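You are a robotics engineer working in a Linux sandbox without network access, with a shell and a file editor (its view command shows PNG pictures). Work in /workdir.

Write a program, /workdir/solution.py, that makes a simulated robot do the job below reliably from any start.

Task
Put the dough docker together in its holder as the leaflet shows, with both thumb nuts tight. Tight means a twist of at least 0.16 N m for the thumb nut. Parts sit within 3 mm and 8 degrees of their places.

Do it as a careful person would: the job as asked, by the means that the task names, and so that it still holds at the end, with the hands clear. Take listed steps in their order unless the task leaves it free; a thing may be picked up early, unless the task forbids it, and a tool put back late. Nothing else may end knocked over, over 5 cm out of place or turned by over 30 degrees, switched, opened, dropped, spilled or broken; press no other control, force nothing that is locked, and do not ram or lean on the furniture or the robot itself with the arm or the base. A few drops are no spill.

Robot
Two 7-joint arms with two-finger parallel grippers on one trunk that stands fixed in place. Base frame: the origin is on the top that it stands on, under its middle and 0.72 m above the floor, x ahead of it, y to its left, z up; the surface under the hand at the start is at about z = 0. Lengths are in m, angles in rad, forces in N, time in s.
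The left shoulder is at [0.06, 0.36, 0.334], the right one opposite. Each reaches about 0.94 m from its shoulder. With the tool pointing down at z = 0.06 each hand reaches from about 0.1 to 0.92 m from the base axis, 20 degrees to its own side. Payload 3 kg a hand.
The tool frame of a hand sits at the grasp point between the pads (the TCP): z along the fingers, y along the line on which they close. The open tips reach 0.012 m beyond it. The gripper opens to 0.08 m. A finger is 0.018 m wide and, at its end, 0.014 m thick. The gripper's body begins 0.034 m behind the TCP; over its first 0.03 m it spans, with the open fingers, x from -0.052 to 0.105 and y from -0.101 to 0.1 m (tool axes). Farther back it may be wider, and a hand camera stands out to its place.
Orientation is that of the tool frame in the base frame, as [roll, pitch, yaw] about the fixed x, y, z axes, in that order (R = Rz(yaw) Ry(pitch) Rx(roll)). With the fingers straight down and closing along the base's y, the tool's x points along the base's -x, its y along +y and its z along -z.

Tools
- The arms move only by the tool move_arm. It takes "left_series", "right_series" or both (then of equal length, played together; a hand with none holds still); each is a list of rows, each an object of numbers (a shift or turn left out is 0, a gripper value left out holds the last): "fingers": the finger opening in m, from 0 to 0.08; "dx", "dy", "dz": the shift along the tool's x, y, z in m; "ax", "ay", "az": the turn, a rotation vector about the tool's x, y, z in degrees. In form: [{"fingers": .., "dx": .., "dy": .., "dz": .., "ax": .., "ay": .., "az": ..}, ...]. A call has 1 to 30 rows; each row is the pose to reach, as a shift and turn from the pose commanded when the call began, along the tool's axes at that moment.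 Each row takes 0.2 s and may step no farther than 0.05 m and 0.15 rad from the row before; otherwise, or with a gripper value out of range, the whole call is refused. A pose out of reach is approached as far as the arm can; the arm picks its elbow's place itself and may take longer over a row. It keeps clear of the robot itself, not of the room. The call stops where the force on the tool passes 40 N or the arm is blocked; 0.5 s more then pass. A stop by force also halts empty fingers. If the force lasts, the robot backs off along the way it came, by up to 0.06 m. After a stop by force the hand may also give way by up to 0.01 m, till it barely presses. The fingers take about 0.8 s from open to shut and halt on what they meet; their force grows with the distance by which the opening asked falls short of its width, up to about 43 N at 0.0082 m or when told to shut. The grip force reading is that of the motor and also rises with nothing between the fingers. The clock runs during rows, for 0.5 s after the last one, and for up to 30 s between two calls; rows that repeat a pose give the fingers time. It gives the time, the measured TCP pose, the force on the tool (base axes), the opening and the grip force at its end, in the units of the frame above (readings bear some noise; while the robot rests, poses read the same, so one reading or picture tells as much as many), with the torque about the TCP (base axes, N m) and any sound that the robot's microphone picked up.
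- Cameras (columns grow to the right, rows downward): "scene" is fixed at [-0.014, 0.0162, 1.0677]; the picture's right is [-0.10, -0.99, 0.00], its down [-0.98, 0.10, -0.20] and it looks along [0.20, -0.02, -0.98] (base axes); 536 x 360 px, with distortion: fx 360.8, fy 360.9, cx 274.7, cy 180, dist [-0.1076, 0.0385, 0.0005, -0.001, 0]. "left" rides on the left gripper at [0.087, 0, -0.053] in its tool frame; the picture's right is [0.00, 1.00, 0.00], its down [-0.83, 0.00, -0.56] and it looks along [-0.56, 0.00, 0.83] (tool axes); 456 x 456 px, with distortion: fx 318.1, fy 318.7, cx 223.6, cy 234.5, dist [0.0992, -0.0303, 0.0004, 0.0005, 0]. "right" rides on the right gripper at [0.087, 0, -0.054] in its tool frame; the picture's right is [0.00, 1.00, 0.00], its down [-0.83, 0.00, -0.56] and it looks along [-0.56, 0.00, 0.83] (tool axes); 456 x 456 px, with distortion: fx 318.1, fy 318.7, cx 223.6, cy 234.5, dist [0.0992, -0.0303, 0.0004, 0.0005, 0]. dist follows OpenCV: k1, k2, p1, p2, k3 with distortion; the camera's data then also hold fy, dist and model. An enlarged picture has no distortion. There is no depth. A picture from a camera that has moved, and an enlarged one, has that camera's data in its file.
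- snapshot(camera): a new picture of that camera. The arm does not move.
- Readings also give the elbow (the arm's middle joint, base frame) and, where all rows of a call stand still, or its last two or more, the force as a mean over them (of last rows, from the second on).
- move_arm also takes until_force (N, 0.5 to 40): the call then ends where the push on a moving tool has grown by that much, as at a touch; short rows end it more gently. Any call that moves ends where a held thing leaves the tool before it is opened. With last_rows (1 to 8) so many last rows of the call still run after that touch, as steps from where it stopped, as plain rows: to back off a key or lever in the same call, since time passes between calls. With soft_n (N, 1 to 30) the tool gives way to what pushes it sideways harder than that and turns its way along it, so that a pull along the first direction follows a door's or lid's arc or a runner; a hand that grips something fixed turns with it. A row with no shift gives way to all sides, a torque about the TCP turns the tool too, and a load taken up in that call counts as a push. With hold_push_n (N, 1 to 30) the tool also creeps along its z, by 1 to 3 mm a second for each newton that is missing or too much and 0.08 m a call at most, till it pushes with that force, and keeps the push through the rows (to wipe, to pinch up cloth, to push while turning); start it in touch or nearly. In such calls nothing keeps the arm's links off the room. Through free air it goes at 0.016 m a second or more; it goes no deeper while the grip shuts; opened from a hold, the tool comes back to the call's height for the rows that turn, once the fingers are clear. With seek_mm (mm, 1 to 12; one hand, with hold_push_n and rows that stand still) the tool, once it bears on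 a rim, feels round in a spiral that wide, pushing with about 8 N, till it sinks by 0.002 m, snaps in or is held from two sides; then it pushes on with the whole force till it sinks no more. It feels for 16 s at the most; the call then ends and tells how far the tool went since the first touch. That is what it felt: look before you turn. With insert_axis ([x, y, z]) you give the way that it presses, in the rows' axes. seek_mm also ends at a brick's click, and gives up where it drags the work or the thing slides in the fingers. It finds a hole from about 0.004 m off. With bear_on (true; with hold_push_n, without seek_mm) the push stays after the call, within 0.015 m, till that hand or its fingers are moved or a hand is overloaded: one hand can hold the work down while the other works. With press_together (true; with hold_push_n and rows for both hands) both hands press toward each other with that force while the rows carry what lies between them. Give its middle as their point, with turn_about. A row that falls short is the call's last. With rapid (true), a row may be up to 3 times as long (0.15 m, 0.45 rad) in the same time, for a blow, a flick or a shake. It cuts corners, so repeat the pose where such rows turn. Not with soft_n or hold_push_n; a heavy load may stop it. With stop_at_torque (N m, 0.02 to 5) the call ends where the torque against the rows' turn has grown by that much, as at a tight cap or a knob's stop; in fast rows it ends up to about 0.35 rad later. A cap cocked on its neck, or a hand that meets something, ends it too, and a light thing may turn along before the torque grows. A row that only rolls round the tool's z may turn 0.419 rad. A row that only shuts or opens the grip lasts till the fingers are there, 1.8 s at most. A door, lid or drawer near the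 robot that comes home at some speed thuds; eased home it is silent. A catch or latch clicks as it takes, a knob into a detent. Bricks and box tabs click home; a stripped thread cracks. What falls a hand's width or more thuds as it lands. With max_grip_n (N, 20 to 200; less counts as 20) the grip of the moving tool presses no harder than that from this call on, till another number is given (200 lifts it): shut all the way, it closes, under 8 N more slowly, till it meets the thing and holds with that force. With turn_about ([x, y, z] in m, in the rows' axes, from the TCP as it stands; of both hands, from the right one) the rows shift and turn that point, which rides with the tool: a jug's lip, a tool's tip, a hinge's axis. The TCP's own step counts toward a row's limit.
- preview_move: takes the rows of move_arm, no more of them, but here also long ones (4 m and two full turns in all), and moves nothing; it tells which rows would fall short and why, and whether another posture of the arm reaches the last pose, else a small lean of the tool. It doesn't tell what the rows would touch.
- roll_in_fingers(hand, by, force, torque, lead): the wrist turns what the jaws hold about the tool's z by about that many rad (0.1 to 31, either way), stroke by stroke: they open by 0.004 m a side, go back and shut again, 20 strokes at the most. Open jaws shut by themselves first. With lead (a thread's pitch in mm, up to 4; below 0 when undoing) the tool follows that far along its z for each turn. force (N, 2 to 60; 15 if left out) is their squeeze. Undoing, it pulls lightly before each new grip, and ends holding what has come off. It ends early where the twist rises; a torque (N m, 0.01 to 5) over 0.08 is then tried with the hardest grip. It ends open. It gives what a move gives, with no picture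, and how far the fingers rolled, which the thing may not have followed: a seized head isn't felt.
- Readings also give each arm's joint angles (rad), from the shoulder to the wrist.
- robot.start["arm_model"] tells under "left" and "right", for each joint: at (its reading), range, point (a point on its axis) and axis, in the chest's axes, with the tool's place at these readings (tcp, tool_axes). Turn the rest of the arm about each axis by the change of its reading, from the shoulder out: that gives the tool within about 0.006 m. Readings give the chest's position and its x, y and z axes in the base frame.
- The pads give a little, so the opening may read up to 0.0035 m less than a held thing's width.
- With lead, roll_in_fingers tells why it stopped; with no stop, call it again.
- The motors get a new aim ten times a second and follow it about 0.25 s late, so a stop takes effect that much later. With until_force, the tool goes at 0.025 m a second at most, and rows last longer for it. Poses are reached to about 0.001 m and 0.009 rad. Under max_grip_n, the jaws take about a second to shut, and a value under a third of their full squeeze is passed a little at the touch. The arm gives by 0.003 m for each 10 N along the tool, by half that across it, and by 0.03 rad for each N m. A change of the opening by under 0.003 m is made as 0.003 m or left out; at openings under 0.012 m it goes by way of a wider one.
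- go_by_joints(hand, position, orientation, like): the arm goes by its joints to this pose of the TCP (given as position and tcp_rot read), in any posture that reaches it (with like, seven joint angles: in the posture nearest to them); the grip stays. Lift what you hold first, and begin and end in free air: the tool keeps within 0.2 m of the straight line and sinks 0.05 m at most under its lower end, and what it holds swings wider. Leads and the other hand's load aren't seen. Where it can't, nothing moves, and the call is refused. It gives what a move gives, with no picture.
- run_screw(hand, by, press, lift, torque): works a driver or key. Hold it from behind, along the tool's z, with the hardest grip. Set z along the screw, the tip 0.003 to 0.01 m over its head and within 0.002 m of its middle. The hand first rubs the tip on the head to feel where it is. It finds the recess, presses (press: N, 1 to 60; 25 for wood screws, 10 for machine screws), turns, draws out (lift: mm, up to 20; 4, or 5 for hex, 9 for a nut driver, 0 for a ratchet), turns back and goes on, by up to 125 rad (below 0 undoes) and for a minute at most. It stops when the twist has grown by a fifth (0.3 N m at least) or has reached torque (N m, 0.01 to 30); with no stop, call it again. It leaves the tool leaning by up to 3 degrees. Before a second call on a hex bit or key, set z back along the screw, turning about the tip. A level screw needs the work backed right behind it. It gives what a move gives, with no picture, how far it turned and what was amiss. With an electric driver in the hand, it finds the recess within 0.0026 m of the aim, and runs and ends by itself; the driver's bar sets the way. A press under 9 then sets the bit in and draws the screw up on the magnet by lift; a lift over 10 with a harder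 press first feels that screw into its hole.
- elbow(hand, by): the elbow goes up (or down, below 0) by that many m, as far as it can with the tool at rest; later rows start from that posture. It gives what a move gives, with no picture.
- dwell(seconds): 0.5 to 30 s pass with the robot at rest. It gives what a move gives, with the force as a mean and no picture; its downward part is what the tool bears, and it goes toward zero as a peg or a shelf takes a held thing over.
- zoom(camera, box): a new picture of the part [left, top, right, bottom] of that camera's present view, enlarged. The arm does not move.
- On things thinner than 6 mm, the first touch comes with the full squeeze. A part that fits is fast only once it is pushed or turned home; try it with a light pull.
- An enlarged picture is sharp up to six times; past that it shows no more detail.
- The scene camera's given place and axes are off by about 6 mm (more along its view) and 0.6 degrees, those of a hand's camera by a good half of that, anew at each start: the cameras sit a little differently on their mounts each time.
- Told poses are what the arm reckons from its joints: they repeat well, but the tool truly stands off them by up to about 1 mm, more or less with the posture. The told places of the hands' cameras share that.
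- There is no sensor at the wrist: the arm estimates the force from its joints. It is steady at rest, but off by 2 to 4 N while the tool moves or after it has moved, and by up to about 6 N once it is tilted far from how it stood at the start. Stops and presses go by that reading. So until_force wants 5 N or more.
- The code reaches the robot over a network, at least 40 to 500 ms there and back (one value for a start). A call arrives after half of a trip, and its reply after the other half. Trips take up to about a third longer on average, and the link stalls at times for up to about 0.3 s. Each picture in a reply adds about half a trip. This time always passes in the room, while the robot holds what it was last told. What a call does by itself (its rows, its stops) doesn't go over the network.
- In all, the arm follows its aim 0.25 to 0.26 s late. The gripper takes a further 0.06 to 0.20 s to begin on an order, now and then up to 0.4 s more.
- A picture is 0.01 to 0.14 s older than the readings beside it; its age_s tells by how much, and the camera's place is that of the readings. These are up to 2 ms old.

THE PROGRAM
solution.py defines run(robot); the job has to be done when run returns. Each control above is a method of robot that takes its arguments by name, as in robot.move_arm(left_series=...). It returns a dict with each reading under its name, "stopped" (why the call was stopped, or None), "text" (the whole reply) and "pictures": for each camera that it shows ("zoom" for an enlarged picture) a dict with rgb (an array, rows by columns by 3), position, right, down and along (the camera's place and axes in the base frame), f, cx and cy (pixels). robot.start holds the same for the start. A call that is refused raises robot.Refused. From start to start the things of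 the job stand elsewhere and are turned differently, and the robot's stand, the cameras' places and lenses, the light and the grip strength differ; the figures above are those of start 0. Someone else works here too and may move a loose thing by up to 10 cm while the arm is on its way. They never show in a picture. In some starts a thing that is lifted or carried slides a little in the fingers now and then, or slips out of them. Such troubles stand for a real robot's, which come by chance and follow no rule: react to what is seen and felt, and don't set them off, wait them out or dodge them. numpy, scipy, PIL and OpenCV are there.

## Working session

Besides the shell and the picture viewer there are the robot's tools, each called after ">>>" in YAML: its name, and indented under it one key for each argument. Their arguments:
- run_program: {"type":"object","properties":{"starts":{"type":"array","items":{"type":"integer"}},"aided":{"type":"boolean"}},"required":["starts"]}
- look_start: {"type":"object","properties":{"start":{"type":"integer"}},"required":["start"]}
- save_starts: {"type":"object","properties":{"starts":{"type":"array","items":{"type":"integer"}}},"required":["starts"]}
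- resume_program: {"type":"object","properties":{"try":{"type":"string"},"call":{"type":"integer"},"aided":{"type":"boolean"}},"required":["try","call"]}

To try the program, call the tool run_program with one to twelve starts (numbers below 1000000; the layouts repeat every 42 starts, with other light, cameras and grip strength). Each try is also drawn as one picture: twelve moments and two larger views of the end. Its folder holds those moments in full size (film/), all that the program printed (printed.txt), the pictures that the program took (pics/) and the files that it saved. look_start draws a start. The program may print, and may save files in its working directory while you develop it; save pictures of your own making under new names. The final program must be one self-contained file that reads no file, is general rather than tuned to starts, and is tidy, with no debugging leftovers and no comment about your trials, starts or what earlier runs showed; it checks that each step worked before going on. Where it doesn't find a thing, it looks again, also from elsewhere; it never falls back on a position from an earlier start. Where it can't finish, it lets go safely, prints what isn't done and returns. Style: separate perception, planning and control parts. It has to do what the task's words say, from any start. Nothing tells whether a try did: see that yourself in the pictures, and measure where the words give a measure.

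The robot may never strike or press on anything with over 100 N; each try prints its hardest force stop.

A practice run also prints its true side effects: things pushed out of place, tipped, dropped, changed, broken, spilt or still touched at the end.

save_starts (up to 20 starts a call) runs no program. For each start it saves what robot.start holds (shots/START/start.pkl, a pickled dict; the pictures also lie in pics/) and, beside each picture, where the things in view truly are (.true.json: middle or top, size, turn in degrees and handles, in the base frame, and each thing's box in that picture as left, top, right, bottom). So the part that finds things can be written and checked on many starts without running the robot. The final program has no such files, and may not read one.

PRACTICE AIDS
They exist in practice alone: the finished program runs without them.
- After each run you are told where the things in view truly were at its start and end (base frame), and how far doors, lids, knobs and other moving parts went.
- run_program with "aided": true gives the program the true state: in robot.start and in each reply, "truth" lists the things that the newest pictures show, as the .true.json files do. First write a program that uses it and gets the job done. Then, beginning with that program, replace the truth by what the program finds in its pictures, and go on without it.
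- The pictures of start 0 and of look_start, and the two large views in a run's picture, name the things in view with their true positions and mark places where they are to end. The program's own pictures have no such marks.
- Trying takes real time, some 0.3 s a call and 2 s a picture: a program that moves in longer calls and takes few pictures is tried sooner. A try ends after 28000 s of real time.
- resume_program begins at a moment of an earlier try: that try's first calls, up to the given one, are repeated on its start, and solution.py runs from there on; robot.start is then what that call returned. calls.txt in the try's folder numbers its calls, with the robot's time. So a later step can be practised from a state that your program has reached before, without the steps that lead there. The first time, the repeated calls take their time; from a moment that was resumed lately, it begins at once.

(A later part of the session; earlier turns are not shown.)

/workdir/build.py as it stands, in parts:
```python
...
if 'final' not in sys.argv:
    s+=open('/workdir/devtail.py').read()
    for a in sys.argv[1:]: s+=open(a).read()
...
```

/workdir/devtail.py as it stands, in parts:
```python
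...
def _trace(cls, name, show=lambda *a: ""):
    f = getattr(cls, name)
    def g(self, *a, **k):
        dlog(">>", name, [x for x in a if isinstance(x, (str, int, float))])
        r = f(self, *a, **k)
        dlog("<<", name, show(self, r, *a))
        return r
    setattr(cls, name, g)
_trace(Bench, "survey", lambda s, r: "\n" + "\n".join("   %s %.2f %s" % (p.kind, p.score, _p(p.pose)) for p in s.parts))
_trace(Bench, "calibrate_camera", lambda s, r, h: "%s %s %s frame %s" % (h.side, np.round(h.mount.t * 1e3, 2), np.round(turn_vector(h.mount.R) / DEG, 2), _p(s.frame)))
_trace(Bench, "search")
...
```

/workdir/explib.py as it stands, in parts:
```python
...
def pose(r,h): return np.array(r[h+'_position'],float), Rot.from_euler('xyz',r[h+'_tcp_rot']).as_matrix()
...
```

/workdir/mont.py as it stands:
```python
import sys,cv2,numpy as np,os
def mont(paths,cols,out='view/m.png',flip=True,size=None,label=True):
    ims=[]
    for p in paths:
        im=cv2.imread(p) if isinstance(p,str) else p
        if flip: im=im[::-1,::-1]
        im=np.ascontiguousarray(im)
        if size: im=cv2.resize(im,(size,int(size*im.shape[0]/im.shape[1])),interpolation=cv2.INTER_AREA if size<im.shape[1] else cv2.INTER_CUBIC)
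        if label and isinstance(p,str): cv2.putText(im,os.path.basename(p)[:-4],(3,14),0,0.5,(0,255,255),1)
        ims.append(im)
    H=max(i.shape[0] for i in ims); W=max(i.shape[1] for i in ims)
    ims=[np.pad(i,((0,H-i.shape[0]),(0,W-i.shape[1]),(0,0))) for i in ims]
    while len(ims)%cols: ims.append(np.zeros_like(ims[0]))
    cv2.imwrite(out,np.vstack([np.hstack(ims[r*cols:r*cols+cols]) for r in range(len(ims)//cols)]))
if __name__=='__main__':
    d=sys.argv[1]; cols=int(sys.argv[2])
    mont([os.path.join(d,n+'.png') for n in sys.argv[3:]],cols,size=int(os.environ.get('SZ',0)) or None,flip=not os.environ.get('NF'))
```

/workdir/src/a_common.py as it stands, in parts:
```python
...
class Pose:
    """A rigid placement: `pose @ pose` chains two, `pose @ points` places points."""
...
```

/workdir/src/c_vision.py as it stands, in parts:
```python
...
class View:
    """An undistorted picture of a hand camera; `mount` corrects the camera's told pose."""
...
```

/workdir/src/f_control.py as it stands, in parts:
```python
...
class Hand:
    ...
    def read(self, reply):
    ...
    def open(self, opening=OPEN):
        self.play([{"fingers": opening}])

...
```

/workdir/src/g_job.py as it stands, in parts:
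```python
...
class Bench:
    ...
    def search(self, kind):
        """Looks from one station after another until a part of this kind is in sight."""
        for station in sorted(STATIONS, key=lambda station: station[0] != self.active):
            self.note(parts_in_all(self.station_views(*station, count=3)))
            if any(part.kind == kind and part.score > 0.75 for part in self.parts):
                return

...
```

>>> run_program:
  starts: [0,17]
  aided: true

```text
start 0: the program ran to its end; ended at 206 s after 133 calls; force stops 0; side effects: docker spacer is still touched; picture: runs/015_start0/film.png
truly, at the start (base frame, m): brass collar middle [0.154, 0.058, 0.005], turned 38.0 degrees; pin wheel middle [0.239, 0.174, 0.005], turned 106.0 degrees; red spacer middle [0.131, 0.14, 0.005], turned -85.0 degrees; pin wheel middle [0.136, 0.244, 0.005], turned 179.0 degrees; red spacer middle [0.372, 0.076, 0.005], turned 97.0 degrees; pin wheel middle [0.326, 0.142, 0.005], turned -2.0 degrees; red spacer middle [0.409, -0.275, 0.005], turned 20.0 degrees; pin wheel middle [0.407, -0.135, 0.005], turned 64.0 degrees; red spacer middle [0.094, 0.059, 0.005], turned 17.0 degrees; pin wheel middle [0.463, 0.122, 0.005], turned -86.0 degrees; red spacer middle [0.227, -0.338, 0.005], turned -142.0 degrees; pin wheel middle [0.243, 0.29, 0.005], turned 68.0 degrees; brass collar middle [0.134, -0.079, 0.005], turned 123.0 degrees; side plate middle [0.315, -0.106, 0.005], turned 147.0 degrees; thumb nut middle [0.193, -0.187, 0.008], turned -100.0 degrees; thumb nut middle [0.251, -0.089, 0.008], turned -168.0 degrees
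truly, at the end (base frame, m): pin wheel middle [0.229, 0.02, 0.033], turned 90.0 degrees; red spacer middle [0.131, 0.14, 0.005], turned -85.0 degrees; pin wheel middle [0.136, 0.244, 0.005], turned 179.0 degrees; red spacer middle [0.422, -0.36, 0.407], turned -153.0 degrees; pin wheel middle [0.326, 0.142, 0.005], turned -2.0 degrees; red spacer middle [0.409, -0.275, 0.005], turned 20.0 degrees; pin wheel middle [0.407, -0.135, 0.005], turned 64.0 degrees; red spacer middle [0.404, 0.22, 0.005], turned 21.0 degrees; pin wheel middle [0.463, 0.122, 0.005], turned -86.0 degrees; red spacer middle [0.227, -0.338, 0.005], turned -142.0 degrees; pin wheel middle [0.243, 0.29, 0.005], turned 68.0 degrees; brass collar middle [0.134, -0.079, 0.005], turned 123.0 degrees; side plate middle [0.315, -0.106, 0.005], turned 147.0 degrees; thumb nut middle [0.193, -0.187, 0.008], turned -100.0 degrees; thumb nut middle [0.251, -0.089, 0.008], turned -168.0 degrees; docker leaflet middle [0.576, -0.175, 0.12], turned -90.0 degrees
Not done, because there is no room to put down the spacer. Still to be put on: spacer, wheel, spacer, wheel, spacer, wheel, spacer, wheel, spacer, wheel, collar, plate, nut, nut.

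start 17: the program ran to its end; ended at 483 s after 301 calls; force stops 0; side effects: none; picture: runs/015_start17/film.png
truly, at the start (base frame, m): brass collar middle [0.112, 0.065, 0.005], turned 176.0 degrees; pin wheel middle [0.418, 0.277, 0.005], turned 76.0 degrees; red spacer middle [0.262, -0.071, 0.005], turned -143.0 degrees; pin wheel middle [0.274, 0.298, 0.005], turned 133.0 degrees; red spacer middle [0.34, -0.22, 0.005], turned 121.0 degrees; pin wheel middle [0.358, 0.184, 0.005], turned -97.0 degrees; red spacer middle [0.399, -0.128, 0.005], turned 35.0 degrees; pin wheel middle [0.529, 0.213, 0.005], turned 71.0 degrees; red spacer middle [0.451, -0.14, 0.005], turned -17.0 degrees; pin wheel middle [0.177, -0.012, 0.005], turned 147.0 degrees; red spacer middle [0.282, 0.173, 0.005], turned -145.0 degrees; pin wheel middle [0.065, 0.165, 0.005], turned 23.0 degrees; brass collar middle [0.48, -0.038, 0.005], turned 137.0 degrees; side plate middle [0.362, -0.031, 0.005], turned 128.0 degrees; thumb nut middle [0.087, 0.001, 0.008], turned -29.0 degrees; thumb nut middle [0.248, -0.124, 0.008], turned 46.0 degrees
truly, at the end (base frame, m): pin wheel middle [0.279, 0.071, 0.108], turned 58.0 degrees; pin wheel middle [0.279, 0.071, 0.089], turned 5.0 degrees; pin wheel middle [0.279, 0.071, 0.051], turned -15.0 degrees; pin wheel middle [0.28, 0.07, 0.127], turned 105.0 degrees; pin wheel middle [0.279, 0.071, 0.032], turned 90.0 degrees; pin wheel middle [0.279, 0.071, 0.07], turned 30.0 degrees; brass collar middle [0.48, -0.038, 0.005], turned 137.0 degrees; side plate middle [0.362, -0.031, 0.005], turned 128.0 degrees; thumb nut middle [0.087, 0.001, 0.008], turned -29.0 degrees; thumb nut middle [0.248, -0.124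, 0.008], turned 46.0 degrees; docker frame middle [0.373, 0.07, 0.086], turned -90.0 degrees; docker leaflet middle [0.611, -0.108, 0.12], turned -89.0 degrees
Not done, because no collar could be found and picked up. Still to be put on: collar, plate, nut, nut.
```

```bash
cd /workdir; cat > lg.py <<'E'
import sys,re
# usage: lg.py run from_call to_call [q]
d=sys.argv[1]; a=int(sys.argv[2]) if len(sys.argv)>2 else 0; b=int(sys.argv[3]) if len(sys.argv)>3 else 10**9
n=0
for l in open('runs/%s/dev.log'%d):
    m=re.search(r'#(\d+)',l)
    if m: n=int(m.group(1))
    if a<=n<=b and '>> best_grasp' not in l and '>> measure_held' not in l:
        if 'q' not in sys.argv: l=re.sub(r' q \[[^\]]*\]','',l)
        l=l.replace("{'until_force': ","uf").replace(', ',',').replace('  ',' ')
        print(l.rstrip()[:210])
E
python3 lg.py 015_start0 84 200
```

```text
 124.1 #84 move r [231.9,20.1,192.0] h-0.2 t13.7 w22.7 F [-1.0,0.5,0.7] Mz 0.15
 124.1 #85 fit collar 0.80 [229.8,20.2,187.5] y-92.6 l0.4 d [-0.2,-0.4,0.8]
 124.1 << measure_held [0.9 0.1 4.9] [ 0.238 0.001 -0.971]
 125.3 #86 move r [232.1,20.5,182.6] h-0.2 t13.8 w22.7 F [-0.7,0.2,-0.4] Mz 0.23
 127.8 #87 move r [232.5,20.7,141.2] h-0.2 t13.8 w22.7 F [-0.2,1.0,1.3] Mz 0.36 uf8}
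 128.9 #88 move r [232.5,20.8,141.3] h-0.2 t13.8 w36.7 F [0.0,1.2,1.7] Mz 0.35  heard: thud
 130.0 #89 move r [250.4,19.9,214.1] h-0.2 t13.6 w79.9 F [0.0,1.1,0.3] Mz 0.22
 130.0 #90 fit collar 0.69 [229.7,20.4,28.1] y-0.5 l0.1 d [-0.5,-0.0,1.8]
 130.0 #90 fit collar 0.69 [229.6,20.4,28.6] y-0.4 l0.1 d [-0.6,-0.0,0.9]
 130.0 #90 fit collar 0.69 [229.5,20.4,29.2] y-0.1 l0.1 d [-0.6,-0.0,-0.1]
 130.0 << place
 130.0 >> place ['wheel',0.0]
 130.0 << best_grasp wheel [239.2,173.5,9.0] y16.0 l0.0 -> right [240.8,174.5,15.3] h31.0 t14.0 cost 0.48
 131.7 #91 move r [266.4,19.6,279.7] h-0.1 t13.6 w79.9 F [-0.1,1.4,-0.5] Mz 0.08
 133.8 #92 go_b r [297.0,208.6,279.7] h31.2 t13.9 w79.9 F [-0.1,0.0,0.2] Mz 0.16
 133.8 << best_grasp wheel [238.4,173.9,9.0] y16.2 l0.0 -> right [240.1,174.9,15.3] h31.2 t14.0 cost 0.48
 136.7 #94 move r [246.4,179.0,45.6] h30.9 t14.1 w68.9 F [-0.7,1.1,0.5] Mz 0.25
 136.7 #95 fit wheel 0.86 [239.2,174.5,9.6] y16.0 l0.0 d [0.7,0.6,0.6]
 139.2 #96 move r [240.9,174.8,15.9] h30.9 t14.1 w68.9 F [0.2,1.4,1.9] Mz 0.16 uf8}
 140.9 #97 move r [241.0,174.8,15.8] h30.9 t14.1 w56.2 F [0.2,1.5,1.9] Mz 0.16
 143.0 #98 move r [297.9,208.6,280.5] h30.9 t14.1 w56.2 F [0.8,1.3,1.4] Mz 0.07
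 144.9 #99 go_b r [288.0,35.2,280.3] h14.8 t14.2 w56.2 F [0.3,0.7,1.1] Mz 0.25
 144.9 #100 fit Frame 0.71 [229.5,20.5,163.7] y-0.3 l0.4 d [-0.6,0.0,0.0]
 144.9 #101 fit wheel 0.73 [286.2,35.2,274.6] y-0.2 l0.2 d [-0.1,0.4,0.5]
 144.9 << measure_held [0.3 0.4 6. ] [ 0.249 0.003 -0.969]
 147.1 #102 move r [231.2,20.0,192.6] h-15.3 t14.3 w56.2 F [0.4,0.0,1.6] Mz 0.32
 147.1 #103 fit wheel 0.76 [229.1,20.5,187.0] y-30.3 l0.2 d [-0.5,-0.4,0.1]
 147.1 << measure_held [ 0.7 -0.1 5.9] [ 0.245 0.003 -0.97 ]
 148.9 #104 move r [231.3,21.1,183.8] h14.5 t13.9 w56.2 F [0.9,1.2,0.6] Mz 0.42
 151.4 #105 move r [231.6,21.5,141.1] h14.9 t14.3 w56.2 F [-0.4,0.5,0.6] Mz 0.2 uf8}
 152.5 #106 move r [231.6,21.5,141.2] h14.9 t14.3 w69.1 F [-0.4,0.5,0.7] Mz 0.2  heard: thud
 153.6 #107 move r [249.4,25.3,214.7] h14.9 t14.2 w69.1 F [-0.1,0.0,0.1] Mz 0.19
 153.6 #108 fit wheel 0.63 [229.4,20.2,36.8] y-0.1 l0.2 d [-0.1,-0.3,1.6]
 153.6 #108 fit wheel 0.63 [229.1,20.2,38.2] y-0.1 l0.2 d [-0.4,-0.3,0.0]
 153.6 #108 fit wheel 0.63 [229.2,20.2,37.6] y-0.1 l0.0 d [-0.2,-0.3,0.9]
 153.6 << place
 153.6 >> place ['spacer',0.0]
 153.6 << best_grasp spacer [93.0,58.8,10.0] y-0.1 l0.0 -> right [97.9,58.8,15.7] h180.0 t-18.0 cost 2.48
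 155.9 #109 move r [265.7,29.9,279.7] h14.9 t14.2 w79.9 F [-0.6,0.1,-0.5] Mz 0.18
 160.6 #110 go_b r [183.9,58.6,280.2] h-180.0 t-18.0 w79.9 F [-1.0,0.6,-0.1] Mz 0.23
 160.6 << best_grasp spacer [93.3,59.0,10.0] y0.0 l0.0 -> right [98.1,59.0,15.7] h180.0 t-18.0 cost 2.47
 163.7 #112 move r [107.5,59.0,45.9] h-179.8 t-18.1 w48.1 F [0.4,-0.3,1.0] Mz 0.05
 163.7 #113 fit spacer 0.93 [93.9,59.8,10.9] y1.7 l0.4 d [0.6,0.8,0.9]
 166.1 #114 move r [99.5,60.2,15.3] h179.7 t-18.1 w32.9 F [0.0,0.5,1.3] Mz 0.2 uf8}
 167.8 #115 move r [99.5,60.1,14.9] h179.7 t-18.1 w20.0 F [-0.1,0.5,1.5] Mz 0.2
 167.8 >> put_down ['spacer']
 169.5 #116 move r [158.7,59.6,200.8] h179.7 t-18.0 w20.0 F [1.0,-0.3,-0.6] Mz 0.25
 172.3 #117 move r [184.5,59.5,279.6] h179.7 t-18.1 w20.0 F [0.4,1.5,1.0] Mz 0.21
 175.5 #118 go_b r [496.8,219.6,279.6] h179.9 t-18.0 w20.0 F [0.1,0.4,0.3] Mz 0.35
 177.4 #119 move r [421.2,220.9,51.0] h179.4 t-18.2 w20.0 F [-0.4,0.9,1.3] Mz 0.21
 179.7 #120 move r [409.6,220.0,15.3] h179.9 t-18.2 w20.0 F [-0.2,1.1,3.8] Mz 0.48 uf6}
 180.8 #121 move r [410.0,219.4,14.8] h179.9 t-18.2 w33.8 F [0.7,-0.4,3.6] Mz 0.37
 182.9 #122 move r [496.3,218.8,279.2] h179.8 t-18.1 w79.7 F [0.5,0.9,0.5] Mz 0.08
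 182.9 << put_down
 182.9 << best_grasp spacer [370.8,75.0,10.0] y-0.2 l0.0 -> right [370.8,81.4,16.2] h-90.0 t-25.0 cost 2.59
 186.6 #123 go_b r [371.4,204.1,280.1] h-89.8 t-25.1 w79.7 F [-2.3,2.1,1.0] Mz 0.27
 186.6 << best_grasp spacer [371.4,75.7,10.0] y-0.0 l0.0 -> right [371.4,82.2,16.2] h-90.0 t-25.0 cost 2.50
 191.2 #125 move r [370.2,96.8,47.1] h-90.3 t-24.9 w34.0 F [-1.3,0.0,1.5] Mz 0.25
 191.2 #126 fit spacer 0.95 [371.6,77.0,11.0] y-2.0 l0.2 d [0.2,1.2,1.0]
 193.8 #127 move r [371.2,83.2,15.9] h-89.8 t-25.0 w34.0 F [-1.0,2.2,0.8] Mz 0.16 uf8}
 196.2 #128 move r [371.4,83.4,16.0] h-89.8 t-25.0 w20.8 F [-1.3,1.5,3.5] Mz 0.17
 196.2 >> put_down ['spacer']
 197.9 #129 move r [371.5,168.9,199.5] h-89.8 t-25.0 w20.8 F [-0.7,1.2,1.6] Mz 0.07
 200.6 #130 move r [371.3,205.9,279.2] h-89.8 t-25.0 w20.8 F [-0.9,1.2,1.3] Mz 0.26
 200.6 #131 go_by_joints REFUSED it found no way there; nothing moved
 206.2 #132 go_b r [419.7,-359.9,420.2] h0.1 t-0.1 w19.7 F [-1.3,0.7,0.0] Mz 0.29
 206.2 #133 go_by_joints REFUSED it found no way there; nothing moved
```

```bash
cd /workdir; python3 lg.py 015_start0 66 84 | grep -v '^   '; echo; python3 lg.py 015_start17 66 400 | grep -E 'best_grasp|<< place|>> place|put_down|slide|REFUS|lost|search|fit wheel|^   ' | cut -c1-150
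```

```text
 77.3 #66 fit Frame 0.78 [231.7,17.9,160.7] y-0.4 l0.6 d [-0.1,-0.4,0.4]
 77.3 << calibrate_camera right [ 1.39 -0.12 -3.9 ] [-0.07 0.25 -0.12] frame [230.3,20.4,163.7] y-0.2 l0.6
 77.3 << survey
  spacer 1.05 [408.6,-275.0,10.0] y-0.1 l0.0
  spacer 1.05 [226.7,-338.2,10.0] y-0.0 l0.0
  spacer 1.04 [370.9,76.0,10.0] y-0.0 l0.0
  nut 1.03 [250.7,-89.7,16.0] y-0.1 l0.0
  plate 1.03 [315.9,-106.2,9.0] y56.0 l0.0
  spacer 1.02 [130.4,140.3,10.0] y-0.0 l0.0
  collar 1.03 [133.3,-78.8,9.0] y-0.0 l0.0
  spacer 1.02 [93.0,59.4,10.0] y0.0 l0.0
  collar 1.00 [154.1,58.1,9.0] y-0.0 l0.0
  wheel 0.99 [406.2,-136.6,9.0] y3.9 l0.0
  wheel 0.98 [239.2,174.4,9.0] y16.2 l0.0
  wheel 0.99 [463.2,121.9,9.0] y4.5 l0.0
  wheel 0.97 [326.2,142.1,9.0] y-1.8 l0.0
  wheel 0.97 [242.3,290.5,9.0] y8.4 l0.0
  wheel 0.96 [135.2,243.7,9.0] y-0.8 l0.0
  nut 0.93 [192.0,-186.7,16.0] y0.1 l0.0
  nut 0.43 [53.2,278.1,16.0] y-0.1 l0.0
 77.3 >> place ['collar',0.0]
 77.3 << best_grasp collar [154.1,58.1,9.0] y-0.0 l0.0 -> right [154.1,58.1,13.5] h-15.0 t0.0 cost 0.02
 98.9 #67 move r [269.8,14.5,279.4] h-14.8 t-0.1 w79.9 F [0.5,-0.8,-0.5] Mz 0.11
 100.3 #68 go_b r [153.8,58.3,279.6] h-15.0 t-0.1 w79.9 F [-0.2,0.3,1.6] Mz 0.14
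 100.3 << best_grasp collar [154.0,57.9,9.0] y-0.1 l0.0 -> right [154.0,57.9,13.5] h-15.0 t0.0 cost 0.02
 103.4 #70 move r [154.6,58.0,43.9] h-15.0 t0.0 w37.5 F [0.7,1.2,0.2] Mz 0.21
 103.4 #71 fit collar 0.06 [156.9,49.2,9.0] y-0.0 l0.0 d [2.9,-8.7,0.0]
 105.6 #72 move r [153.9,57.8,279.7] h-14.9 t0.0 w79.9 F [0.4,0.1,0.5] Mz 0.2
 105.6 << best_grasp collar [169.1,106.6,9.0] y0.2 l0.0 -> right [169.1,108.5,15.3] h90.0 t14.0 cost 0.58
 110.3 #74 go_b r [169.2,174.0,279.8] h90.0 t13.9 w79.9 F [-1.9,0.2,0.9] Mz 0.32
 110.3 << best_grasp collar [169.1,106.2,9.0] y0.0 l0.0 -> right [169.1,108.1,15.3] h90.0 t14.0 cost 0.57
 113.6 #76 move r [170.0,116.4,46.2] h90.0 t14.1 w37.0 F [-1.5,1.3,0.7] Mz 0.07
 113.6 #77 fit collar 0.95 [169.8,107.0,9.5] y0.1 l0.1 d [0.7,0.8,0.5]
 116.0 #78 move r [169.9,108.3,14.9] h89.9 t14.1 w37.0 F [-0.2,-0.5,0.2] Mz 0.04 uf8}
 117.7 #79 move r [170.0,108.2,14.8] h89.9 t14.1 w22.7 F [-0.1,-0.4,0.3] Mz 0.04
 119.9 #80 move r [169.9,174.0,280.4] h89.9 t14.1 w22.7 F [-0.3,0.5,0.5] Mz 0.1
 122.1 #81 go_b r [290.1,20.0,280.0] h-0.2 t14.2 w22.7 F [0.3,0.1,1.1] Mz 0.32
 122.1 #82 fit Frame 0.71 [230.1,20.5,163.7] y-0.2 l0.5 d [-0.1,0.1,0.0]
 122.1 #83 fit collar 0.84 [288.1,20.4,274.7] y-91.4 l0.3 d [-0.7,0.4,0.1]
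 122.1 << measure_held [0.6 0.4 5.6] [ 0.241 0.003 -0.97 ]
 124.1 #84 move r [231.9,20.1,192.0] h-0.2 t13.7 w22.7 F [-1.0,0.5,0.7] Mz 0.15

 89.3 >> place ['collar',0.0]
 89.3 << best_grasp collar [110.4,65.2,9.0] y-0.0 l0.0 -> right [112.3,65.2,15.3] h-0.0 t14.0 cost 0.60
 114.7 << best_grasp collar [112.3,65.0,9.0] y0.0 l0.0 -> right [114.3,65.0,15.3] h-0.0 t14.0 cost 0.55
 137.5 << place
 137.5 >> place ['wheel',0.0]
 137.5 << best_grasp wheel [177.9,-13.0,9.0] y26.4 l0.0 -> right [177.9,-13.0,13.5] h41.4 t0.0 cost 0.12
 141.5 << best_grasp wheel [177.8,-11.8,9.0] y26.3 l0.0 -> right [177.8,-11.8,13.5] h41.3 t0.0 cost 0.11
 144.8 #89 fit wheel 0.85 [178.3,-11.4,10.4] y26.3 l0.2 d [0.5,0.4,1.4]
 154.0 #95 fit wheel 0.76 [317.7,60.7,277.4] y-30.1 l0.3 d [-1.7,0.7,0.5]
 156.6 #97 fit wheel 0.81 [279.7,69.9,188.5] y-30.2 l0.3 d [0.9,-0.5,0.1]
 163.5 #102 fit wheel 0.60 [280.1,70.5,38.3] y-0.2 l0.2 d [0.3,0.2,0.7]
 163.5 #102 fit wheel 0.60 [279.9,70.6,39.0] y-0.2 l0.2 d [0.1,0.2,-0.1]
 163.5 #102 fit wheel 0.60 [279.7,70.6,39.7] y-0.2 l0.4 d [-0.1,0.3,-0.8]
 163.5 << place
 163.5 >> place ['spacer',0.0]
 163.5 << best_grasp spacer [282.9,173.3,10.0] y-0.0 l0.0 -> right [283.9,175.0,15.3] h60.0 t14.0 cost 0.67
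 168.7 << best_grasp spacer [282.3,173.5,10.0] y-0.0 l0.0 -> right [283.2,175.2,15.3] h60.0 t14.0 cost 0.66
 191.0 << place
 191.0 >> place ['wheel',0.2617993877991494]
 191.0 << best_grasp wheel [358.9,183.2,9.0] y22.6 l0.0 -> left [358.9,183.2,13.5] h-82.4 t0.0 cost 0.30
 201.6 << best_grasp wheel [357.9,183.8,9.0] y22.8 l0.0 -> left [357.9,183.8,13.5] h-82.2 t0.0 cost 0.31
 204.9 #126 fit wheel 0.85 [357.7,183.6,9.6] y22.7 l0.1 d [-0.2,-0.2,0.6]
 215.0 #132 fit wheel 0.80 [320.7,70.7,275.9] y104.5 l0.2 d [0.4,0.2,-0.2]
 217.6 #134 fit wheel 0.81 [278.9,70.6,186.8] y104.4 l0.1 d [0.2,-0.3,0.1]
 224.6 #139 fit wheel 0.58 [279.1,71.2,55.9] y14.9 l0.1 d [-0.2,0.6,0.7]
 224.6 #139 fit wheel 0.58 [278.8,71.2,56.6] y14.9 l0.2 d [-0.5,0.6,-0.1]
 224.6 #139 fit wheel 0.58 [279.3,71.2,55.2] y14.9 l0.3 d [0.1,0.6,1.5]
 224.6 << place
 224.6 >> place ['spacer',0.0]
 224.6 << best_grasp spacer [261.5,-70.6,10.0] y-0.0 l0.0 -> left [261.5,-70.6,13.5] h30.0 t0.0 cost 0.03
 229.1 << best_grasp spacer [261.0,-71.6,10.0] y0.2 l0.0 -> left [261.0,-71.6,13.5] h30.0 t0.0 cost 0.03
 251.3 << place
 251.3 >> place ['wheel',0.0]
 251.3 << best_grasp wheel [275.2,299.2,9.0] y12.9 l0.0 -> right [275.2,299.2,13.5] h117.9 t0.0 cost 0.17
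 257.6 #160 go_by_joints REFUSED it found no way there; nothing moved
 260.8 #162 go_by_joints REFUSED it found no way there; nothing moved
 260.8 << best_grasp wheel [65.9,166.3,9.0] y22.4 l0.0 -> right [67.7,165.5,15.3] h-22.6 t14.0 cost 0.48
 264.5 << best_grasp wheel [65.5,164.4,9.0] y22.4 l0.0 -> right [67.3,163.7,15.3] h-22.6 t14.0 cost 0.50
 268.0 #166 fit wheel 0.88 [66.1,165.2,10.3] y22.2 l0.2 d [0.6,0.8,1.3]
 277.1 #172 fit wheel 0.77 [334.2,84.5,275.6] y59.5 l0.1 d [-0.2,0.4,0.5]
 279.8 #174 fit wheel 0.77 [280.5,70.7,189.2] y59.4 l0.3 d [0.8,0.0,-0.0]
 287.2 #179 fit wheel 0.55 [279.7,71.0,76.0] y-1.1 l0.3 d [-0.3,0.1,0.5]
 287.2 #179 fit wheel 0.56 [279.8,71.0,75.1] y-1.1 l0.3 d [-0.1,0.1,1.1]
 287.2 #179 fit wheel 0.54 [279.5,71.1,76.8] y-1.1 l0.3 d [-0.4,0.1,-0.3]
 287.2 << place
 287.2 >> place ['spacer',0.0]
 287.2 << best_grasp spacer [397.3,-128.7,10.0] y0.0 l0.0 -> right [397.3,-128.7,13.5] h-0.0 t0.0 cost 0.00
 292.3 << best_grasp spacer [399.2,-128.2,10.0] y0.0 l0.0 -> right [399.2,-128.2,13.5] h-0.0 t0.0 cost 0.00
 314.6 << place
 314.6 >> place ['wheel',0.2617993877991494]
 314.6 << best_grasp wheel [276.3,297.8,9.0] y12.9 l0.0 -> right [276.3,297.8,13.5] h117.9 t0.0 cost 0.14
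 320.1 << best_grasp wheel [274.6,299.5,9.0] y12.8 l0.0 -> right [274.6,299.5,13.5] h117.8 t0.0 cost 0.19
 324.5 #202 fit wheel 0.89 [274.5,299.0,10.3] y12.9 l0.1 d [-0.1,-0.5,1.3]
 334.2 #208 fit wheel 0.80 [320.0,70.4,277.4] y-106.0 l0.3 d [-0.7,0.3,0.8]
 337.1 #210 fit wheel 0.80 [279.0,71.8,188.6] y-105.6 l0.3 d [0.2,-0.1,0.5]
 343.9 #215 fit wheel 0.51 [279.4,71.1,94.6] y4.5 l0.4 d [-0.2,-0.1,1.5]
 343.9 #215 fit wheel 0.45 [279.9,70.6,93.4] y7.9 l0.8 d [0.2,-0.5,0.4]
 343.9 #215 fit wheel 0.51 [279.1,71.0,95.3] y4.6 l0.1 d [-0.5,-0.1,0.8]
 343.9 << place
 343.9 >> place ['spacer',0.0]
 343.9 << best_grasp spacer [451.7,-141.0,10.0] y-0.0 l0.0 -> right [451.7,-141.0,13.5] h-0.0 t0.0 cost 0.00
 348.2 << best_grasp spacer [451.6,-140.6,10.0] y0.1 l0.0 -> right [451.6,-140.6,13.5] h-0.0 t0.0 cost 0.00
 370.0 << place
 370.0 >> place ['wheel',0.0]
 370.0 << best_grasp wheel [419.2,277.1,9.0] y16.3 l0.0 -> right [419.2,277.1,13.5] h31.3 t0.0 cost 0.04
 374.8 << best_grasp wheel [419.0,277.0,9.0] y16.2 l0.0 -> right [419.0,277.0,13.5] h31.2 t0.0 cost 0.04
 378.2 #238 fit wheel 0.84 [419.0,277.5,10.6] y16.1 l0.2 d [-0.0,0.5,1.6]
 387.6 #244 fit wheel 0.78 [318.4,81.0,277.6] y-1.3 l0.4 d [-0.8,0.5,1.1]
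 390.6 #246 fit wheel 0.81 [279.1,70.4,188.4] y-30.6 l0.2 d [0.4,-0.2,-0.2]
 398.2 #251 fit wheel 0.51 [279.9,71.0,113.8] y-2.1 l0.4 d [0.0,-0.1,0.3]
 398.2 #251 fit wheel 0.53 [280.2,71.1,113.1] y-2.1 l0.6 d [0.3,0.0,1.1]
 398.2 #251 fit wheel 0.50 [279.5,70.9,114.7] y-2.1 l0.1 d [-0.4,-0.2,-0.3]
 398.2 << place
 398.2 >> place ['spacer',0.0]
 398.2 << best_grasp spacer [340.0,-220.4,10.0] y-0.1 l0.0 -> left [340.0,-220.4,13.5] h-0.0 t0.0 cost 0.00
 410.1 << best_grasp spacer [339.3,-220.3,10.0] y0.0 l0.0 -> left [339.3,-220.3,13.5] h-0.0 t0.0 cost 0.00
 433.5 << place
 433.5 >> place ['wheel',0.2617993877991494]
 433.5 << best_grasp wheel [530.9,211.9,9.0] y10.2 l0.0 -> left [530.9,211.9,13.5] h-34.8 t0.0 cost 0.04
 438.3 << best_grasp wheel [528.5,212.9,9.0] y10.4 l0.0 -> left [528.5,212.9,13.5] h-34.6 t0.0 cost 0.04
 441.5 #275 fit wheel 0.86 [529.1,212.7,9.2] y10.2 l0.0 d [0.5,-0.2,0.3]
 450.7 #281 fit wheel 0.79 [319.0,70.3,275.2] y44.9 l0.6 d [-0.1,-0.0,-0.1]
 453.5 #283 fit wheel 0.81 [279.3,70.7,187.6] y44.3 l0.2 d [0.3,0.3,0.6]
 460.2 #288 fit wheel 0.61 [279.4,70.3,131.6] y14.4 l0.2 d [-0.1,-0.3,0.4]
 460.2 #288 fit wheel 0.62 [279.7,70.3,131.0] y14.4 l0.4 d [0.3,-0.3,1.3]
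 460.2 #288 fit wheel 0.61 [279.0,70.4,132.2] y14.4 l0.3 d [-0.4,-0.2,-0.5]
 460.2 << place
 460.2 >> place ['collar',0.0]
 460.2 << best_grasp collar [478.2,-37.5,9.0] y-0.0 l0.0 -> None
 460.2 >> slide_out []
 460.2 << slide_out False
 460.2 >> search ['collar']
 471.0 << search
 471.0 << best_grasp collar [478.4,-38.8,9.0] y0.1 l0.0 -> None
 471.0 >> slide_out []
 471.0 << slide_out False
 471.0 >> search ['collar']
 482.2 << search
 482.2 << best_grasp collar [478.5,-39.0,9.0] y0.0 l0.0 -> None
 482.2 >> slide_out []
 482.2 << slide_out False
```

View /workdir/runs/015_start17/film.png

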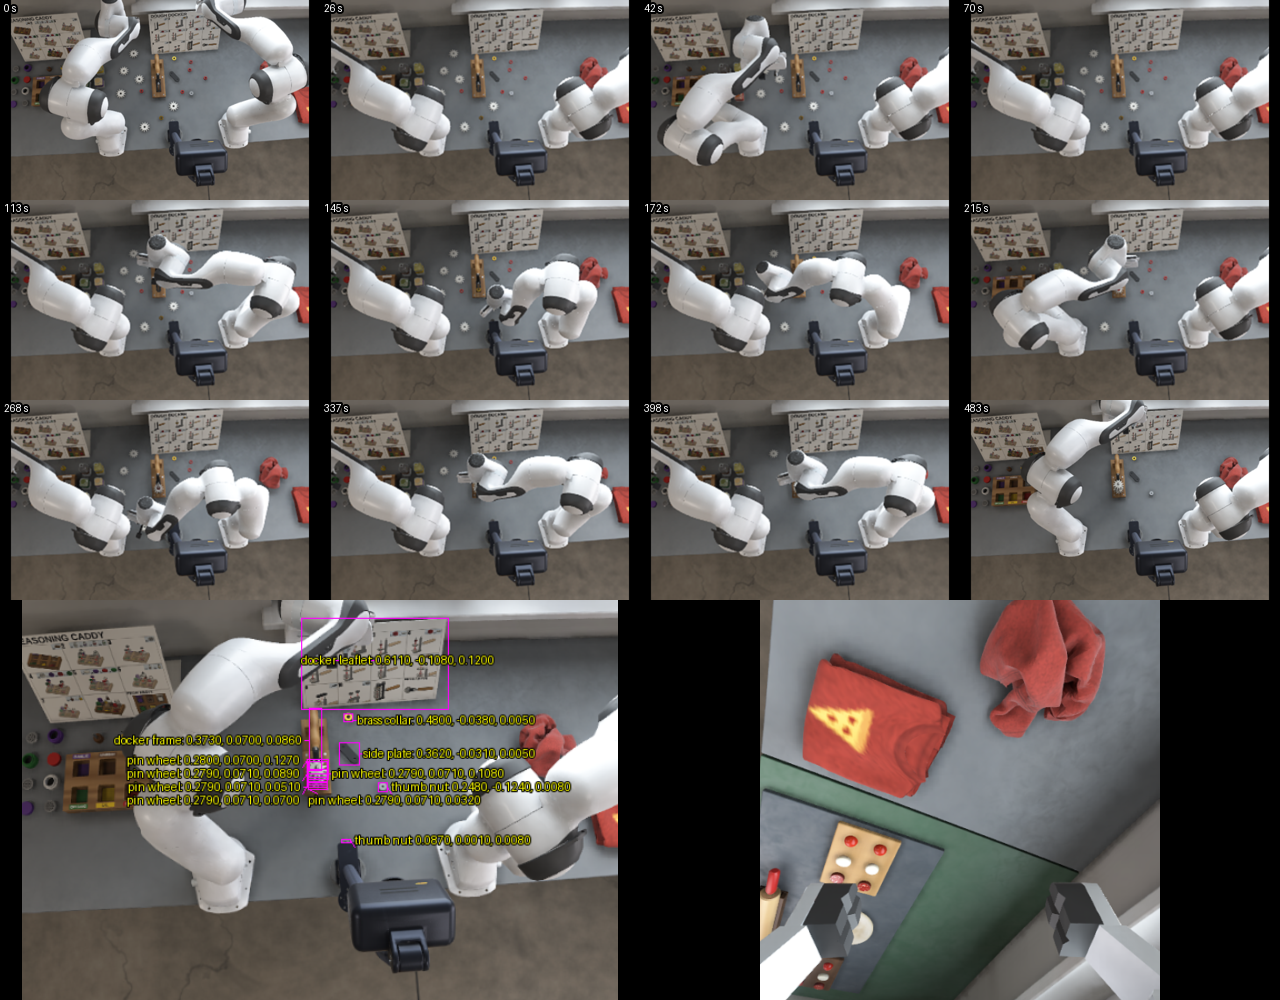

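```bash
cd /workdir; python3 lg.py 015_start17 156 164 q; python3 lg.py 015_start17 203 216; python3 lg.py 015_start0 130 134 q; cat dev.py | head -40
```

```text
 251.3 #156 move l [279.1,70.5,212.8] h-0.4 t0.1 w79.9 F [0.1,-0.6,-0.4] Mz -0.17 q [0.83,-0.37,0.1,2.8,0.06,0.71,0.87]
 251.3 #157 fit spacer 0.61 [278.5,70.4,65.4] y-0.7 l0.5 d [-0.7,-0.2,1.8]
 251.3 #157 fit spacer 0.61 [278.3,70.4,65.8] y-0.5 l0.4 d [-0.9,-0.2,0.7]
 251.3 #157 fit spacer 0.61 [278.2,70.4,66.1] y-0.3 l0.4 d [-1.0,-0.2,-0.5]
 251.3 << place
 251.3 >> place ['wheel',0.0]
 251.3 << best_grasp wheel [275.2,299.2,9.0] y12.9 l0.0 -> right [275.2,299.2,13.5] h117.9 t0.0 cost 0.17
 253.3 #158 move l [279.6,70.9,280.3] h-0.4 t0.0 w79.9 F [-0.3,-2.3,-1.0] Mz -0.05 q [0.85,-0.51,0.07,2.72,0.04,0.93,0.88]
 257.6 #159 go_b l [219.6,699.8,480.1] h64.9 t-0.1 w79.9 F [1.2,0.8,0.4] Mz -0.1 q [-1.16,-0.58,0.02,2.25,0.02,1.47,-0.01]
 257.6 #160 go_by_joints REFUSED it found no way there; nothing moved
 260.8 #161 go_b r [420.0,-359.7,420.1] h0.0 t0.1 w79.5 F [-0.2,-2.0,0.2] Mz 0.04 q [0.0,-0.63,0.0,2.44,0.0,1.34,0.0]
 260.8 #162 go_by_joints REFUSED it found no way there; nothing moved
 260.8 << best_grasp wheel [65.9,166.3,9.0] y22.4 l0.0 -> right [67.7,165.5,15.3] h-22.6 t14.0 cost 0.48
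 264.5 #163 go_b r [128.3,140.6,280.2] h-22.4 t13.8 w79.5 F [0.9,-2.0,-0.5] Mz 0.15 q [1.05,-0.09,0.31,2.32,0.34,0.88,1.54]
 264.5 << best_grasp wheel [65.5,164.4,9.0] y22.4 l0.0 -> right [67.3,163.7,15.3] h-22.6 t14.0 cost 0.50
 327.4 #203 move r [275.6,299.4,14.0] h117.8 t0.2 w69.0 F [-0.6,-0.8,1.8] Mz 0.1 uf8}
 329.0 #204 move r [275.6,299.2,13.8] h117.8 t0.2 w56.4 F [-0.7,-0.7,1.8] Mz 0.08
 331.1 #205 move r [274.6,298.6,264.5] h117.8 t-0.2 w56.4 F [0.0,0.3,0.6] Mz 0.1
 334.2 #206 go_b r [320.3,70.1,280.1] h-0.4 t0.2 w56.4 F [-0.3,0.8,0.6] Mz 0.04
 334.2 #207 fit Frame 0.68 [279.6,71.1,164.5] y-0.9 l0.3 d [0.0,0.1,-0.0]
 334.2 #208 fit wheel 0.80 [320.0,70.4,277.4] y-106.0 l0.3 d [-0.7,0.3,0.8]
 334.2 << measure_held [0.3 0.3 2.7] [ 0.006 0.004 -1.  ]
 337.1 #209 move r [279.2,71.6,190.8] h-0.5 t0.3 w56.4 F [-0.1,-0.6,1.6] Mz -0.02
 337.1 #210 fit wheel 0.80 [279.0,71.8,188.6] y-105.6 l0.3 d [0.2,-0.1,0.5]
 337.1 << measure_held [0.1 0.2 2.2] [ 0.006 0.004 -1.  ]
 338.8 #211 move r [280.4,70.4,181.6] h-1.0 t0.3 w56.4 F [-0.1,-0.5,1.6] Mz 0.05
 341.4 #212 move r [279.6,70.7,136.4] h-0.6 t0.3 w56.4 F [-0.6,0.9,2.2] Mz 0.04 uf8}
 342.6 #213 move r [279.7,70.7,136.4] h-0.6 t0.8 w69.3 F [-0.5,0.1,2.0] Mz 0.05
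 343.9 #214 move r [280.7,70.2,214.7] h-0.6 t0.6 w69.3 F [0.5,-0.7,-0.8] Mz 0.01
 343.9 #215 fit wheel 0.51 [279.4,71.1,94.6] y4.5 l0.4 d [-0.2,-0.1,1.5]
 343.9 #215 fit wheel 0.45 [279.9,70.6,93.4] y7.9 l0.8 d [0.2,-0.5,0.4]
 343.9 #215 fit wheel 0.51 [279.1,71.0,95.3] y4.6 l0.1 d [-0.5,-0.1,0.8]
 343.9 << place
 343.9 >> place ['spacer',0.0]
 343.9 << best_grasp spacer [451.7,-141.0,10.0] y-0.0 l0.0 -> right [451.7,-141.0,13.5] h-0.0 t0.0 cost 0.00
 346.3 #216 move r [280.6,70.2,280.1] h-0.5 t0.6 w79.9 F [-0.4,0.1,-0.6] Mz -0.02
 200.6 #130 move r [371.3,205.9,279.2] h-89.8 t-25.0 w20.8 F [-0.9,1.2,1.3] Mz 0.26 q [0.76,0.69,0.54,1.25,-0.47,1.72,-3.41]
 200.6 #131 go_by_joints REFUSED it found no way there; nothing moved
 206.2 #132 go_b r [419.7,-359.9,420.2] h0.1 t-0.1 w19.7 F [-1.3,0.7,0.0] Mz 0.29 q [-0.01,-0.64,0.0,2.44,0.0,1.33,-0.01]
 206.2 #133 go_by_joints REFUSED it found no way there; nothing moved
import glob,pickle,numpy as np,cv2,sys,os
for _f in sorted(glob.glob('/workdir/src/*.py')): exec(compile(open(_f).read(),_f,'exec'))
from mont import mont
def overlay(view,shape,pose,scale=1,col=(0,255,0),im=None):
    if im is None:
        im=np.ascontiguousarray((np.clip(view.image**2-0.01,0,1)*255).astype(np.uint8)[:,:,::-1])
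        if scale!=1: im=cv2.resize(im,None,fx=scale,fy=scale,interpolation=cv2.INTER_CUBIC)
    if shape is not None:
        _,px,_=outline(view,shape,pose)
        for p in px: cv2.circle(im,tuple(np.round(((p+.5)*scale-.5)*16).astype(int).tolist()),12,col,-1,cv2.LINE_AA,4)
    return im
def undist(p):
    if 'dist' not in p: return p
    K=np.array([[p['f'],0,p['cx']],[0,p['fy'],p['cy']],[0,0,1]]); K2=np.array([[330.9,0,224.0],[0,330.9,234.2],[0,0,1]])
    q=dict(p); q['rgb']=cv2.undistort(p['rgb'],K,np.array(p['dist']),None,K2); q.update(f=330.9,cx=224.0,cy=234.2); return q
```

```bash
cd /workdir; python3 lg.py 015_start17 198 205 q | grep -v fit; python3 - <<'E'
from mont import *
r='runs/015_start17/v/'
mont([r+'%04d.jpg'%n for n in (207,210,215,179,251,288)],3,size=400)
E
cat >> dev.py <<'E'
def loadv(run,n):
    d=pickle.load(open('/workdir/runs/%s/v/%04d.pkl'%(run,n),'rb')); v=View(d['pic'],Pose(*d['mount'])); v.tool=Pose(*d['tool']); v.truth=d['truth']; return v
class FakeRobot:
    class Refused(Exception): pass
    def __init__(s,start): s.start=pickle.load(open('/workdir/shots/%d/start.pkl'%start,'rb'))
E
python3 - <<'E'
import re
p='/workdir/devtail.py'; s=open(p).read()
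s=s.replace('''_trace(Bench, "survey", lambda s, r: "\\n"''','''def _dump(s):
    _pk.dump(dict(frame=(s.frame.t, s.frame.R), columns=s.columns.data, parts=[(p.kind, p.pose.t, p.pose.R, p.score) for p in s.parts]), open("bench.pkl", "wb")); return ""
_trace(Bench, "survey", lambda s, r: _dump(s) + "\\n"''')
open(p,'w').write(s)
E
```

```text
 316.6 #198 move r [280.8,70.3,280.3] h-0.3 t0.7 w79.9 F [0.3,-0.4,0.1] Mz -0.03 q [0.99,-0.13,0.1,2.36,0.03,0.91,1.08]
 320.1 #199 go_b r [276.4,297.4,280.0] h117.8 t-0.2 w79.9 F [-1.6,-2.1,1.2] Mz 0.16 q [1.22,0.49,0.04,1.52,-0.02,1.13,-0.8]
 320.1 << best_grasp wheel [274.6,299.5,9.0] y12.8 l0.0 -> right [274.6,299.5,13.5] h117.8 t0.0 cost 0.19
 324.5 #201 move r [274.6,298.7,43.4] h117.8 t0.3 w69.0 F [-0.4,-0.3,0.5] Mz -0.02 q [0.75,0.97,0.62,1.55,-0.69,0.85,-0.43]
 327.4 #203 move r [275.6,299.4,14.0] h117.8 t0.2 w69.0 F [-0.6,-0.8,1.8] Mz 0.1 q [0.78,1.03,0.58,1.52,-0.71,0.82,-0.42] uf8}
 329.0 #204 move r [275.6,299.2,13.8] h117.8 t0.2 w56.4 F [-0.7,-0.7,1.8] Mz 0.08 q [0.78,1.03,0.58,1.52,-0.71,0.82,-0.42]
 331.1 #205 move r [274.6,298.6,264.5] h117.8 t-0.2 w56.4 F [0.0,0.3,0.6] Mz 0.1 q [0.64,0.66,0.81,1.52,-0.49,1.18,-0.53]
```

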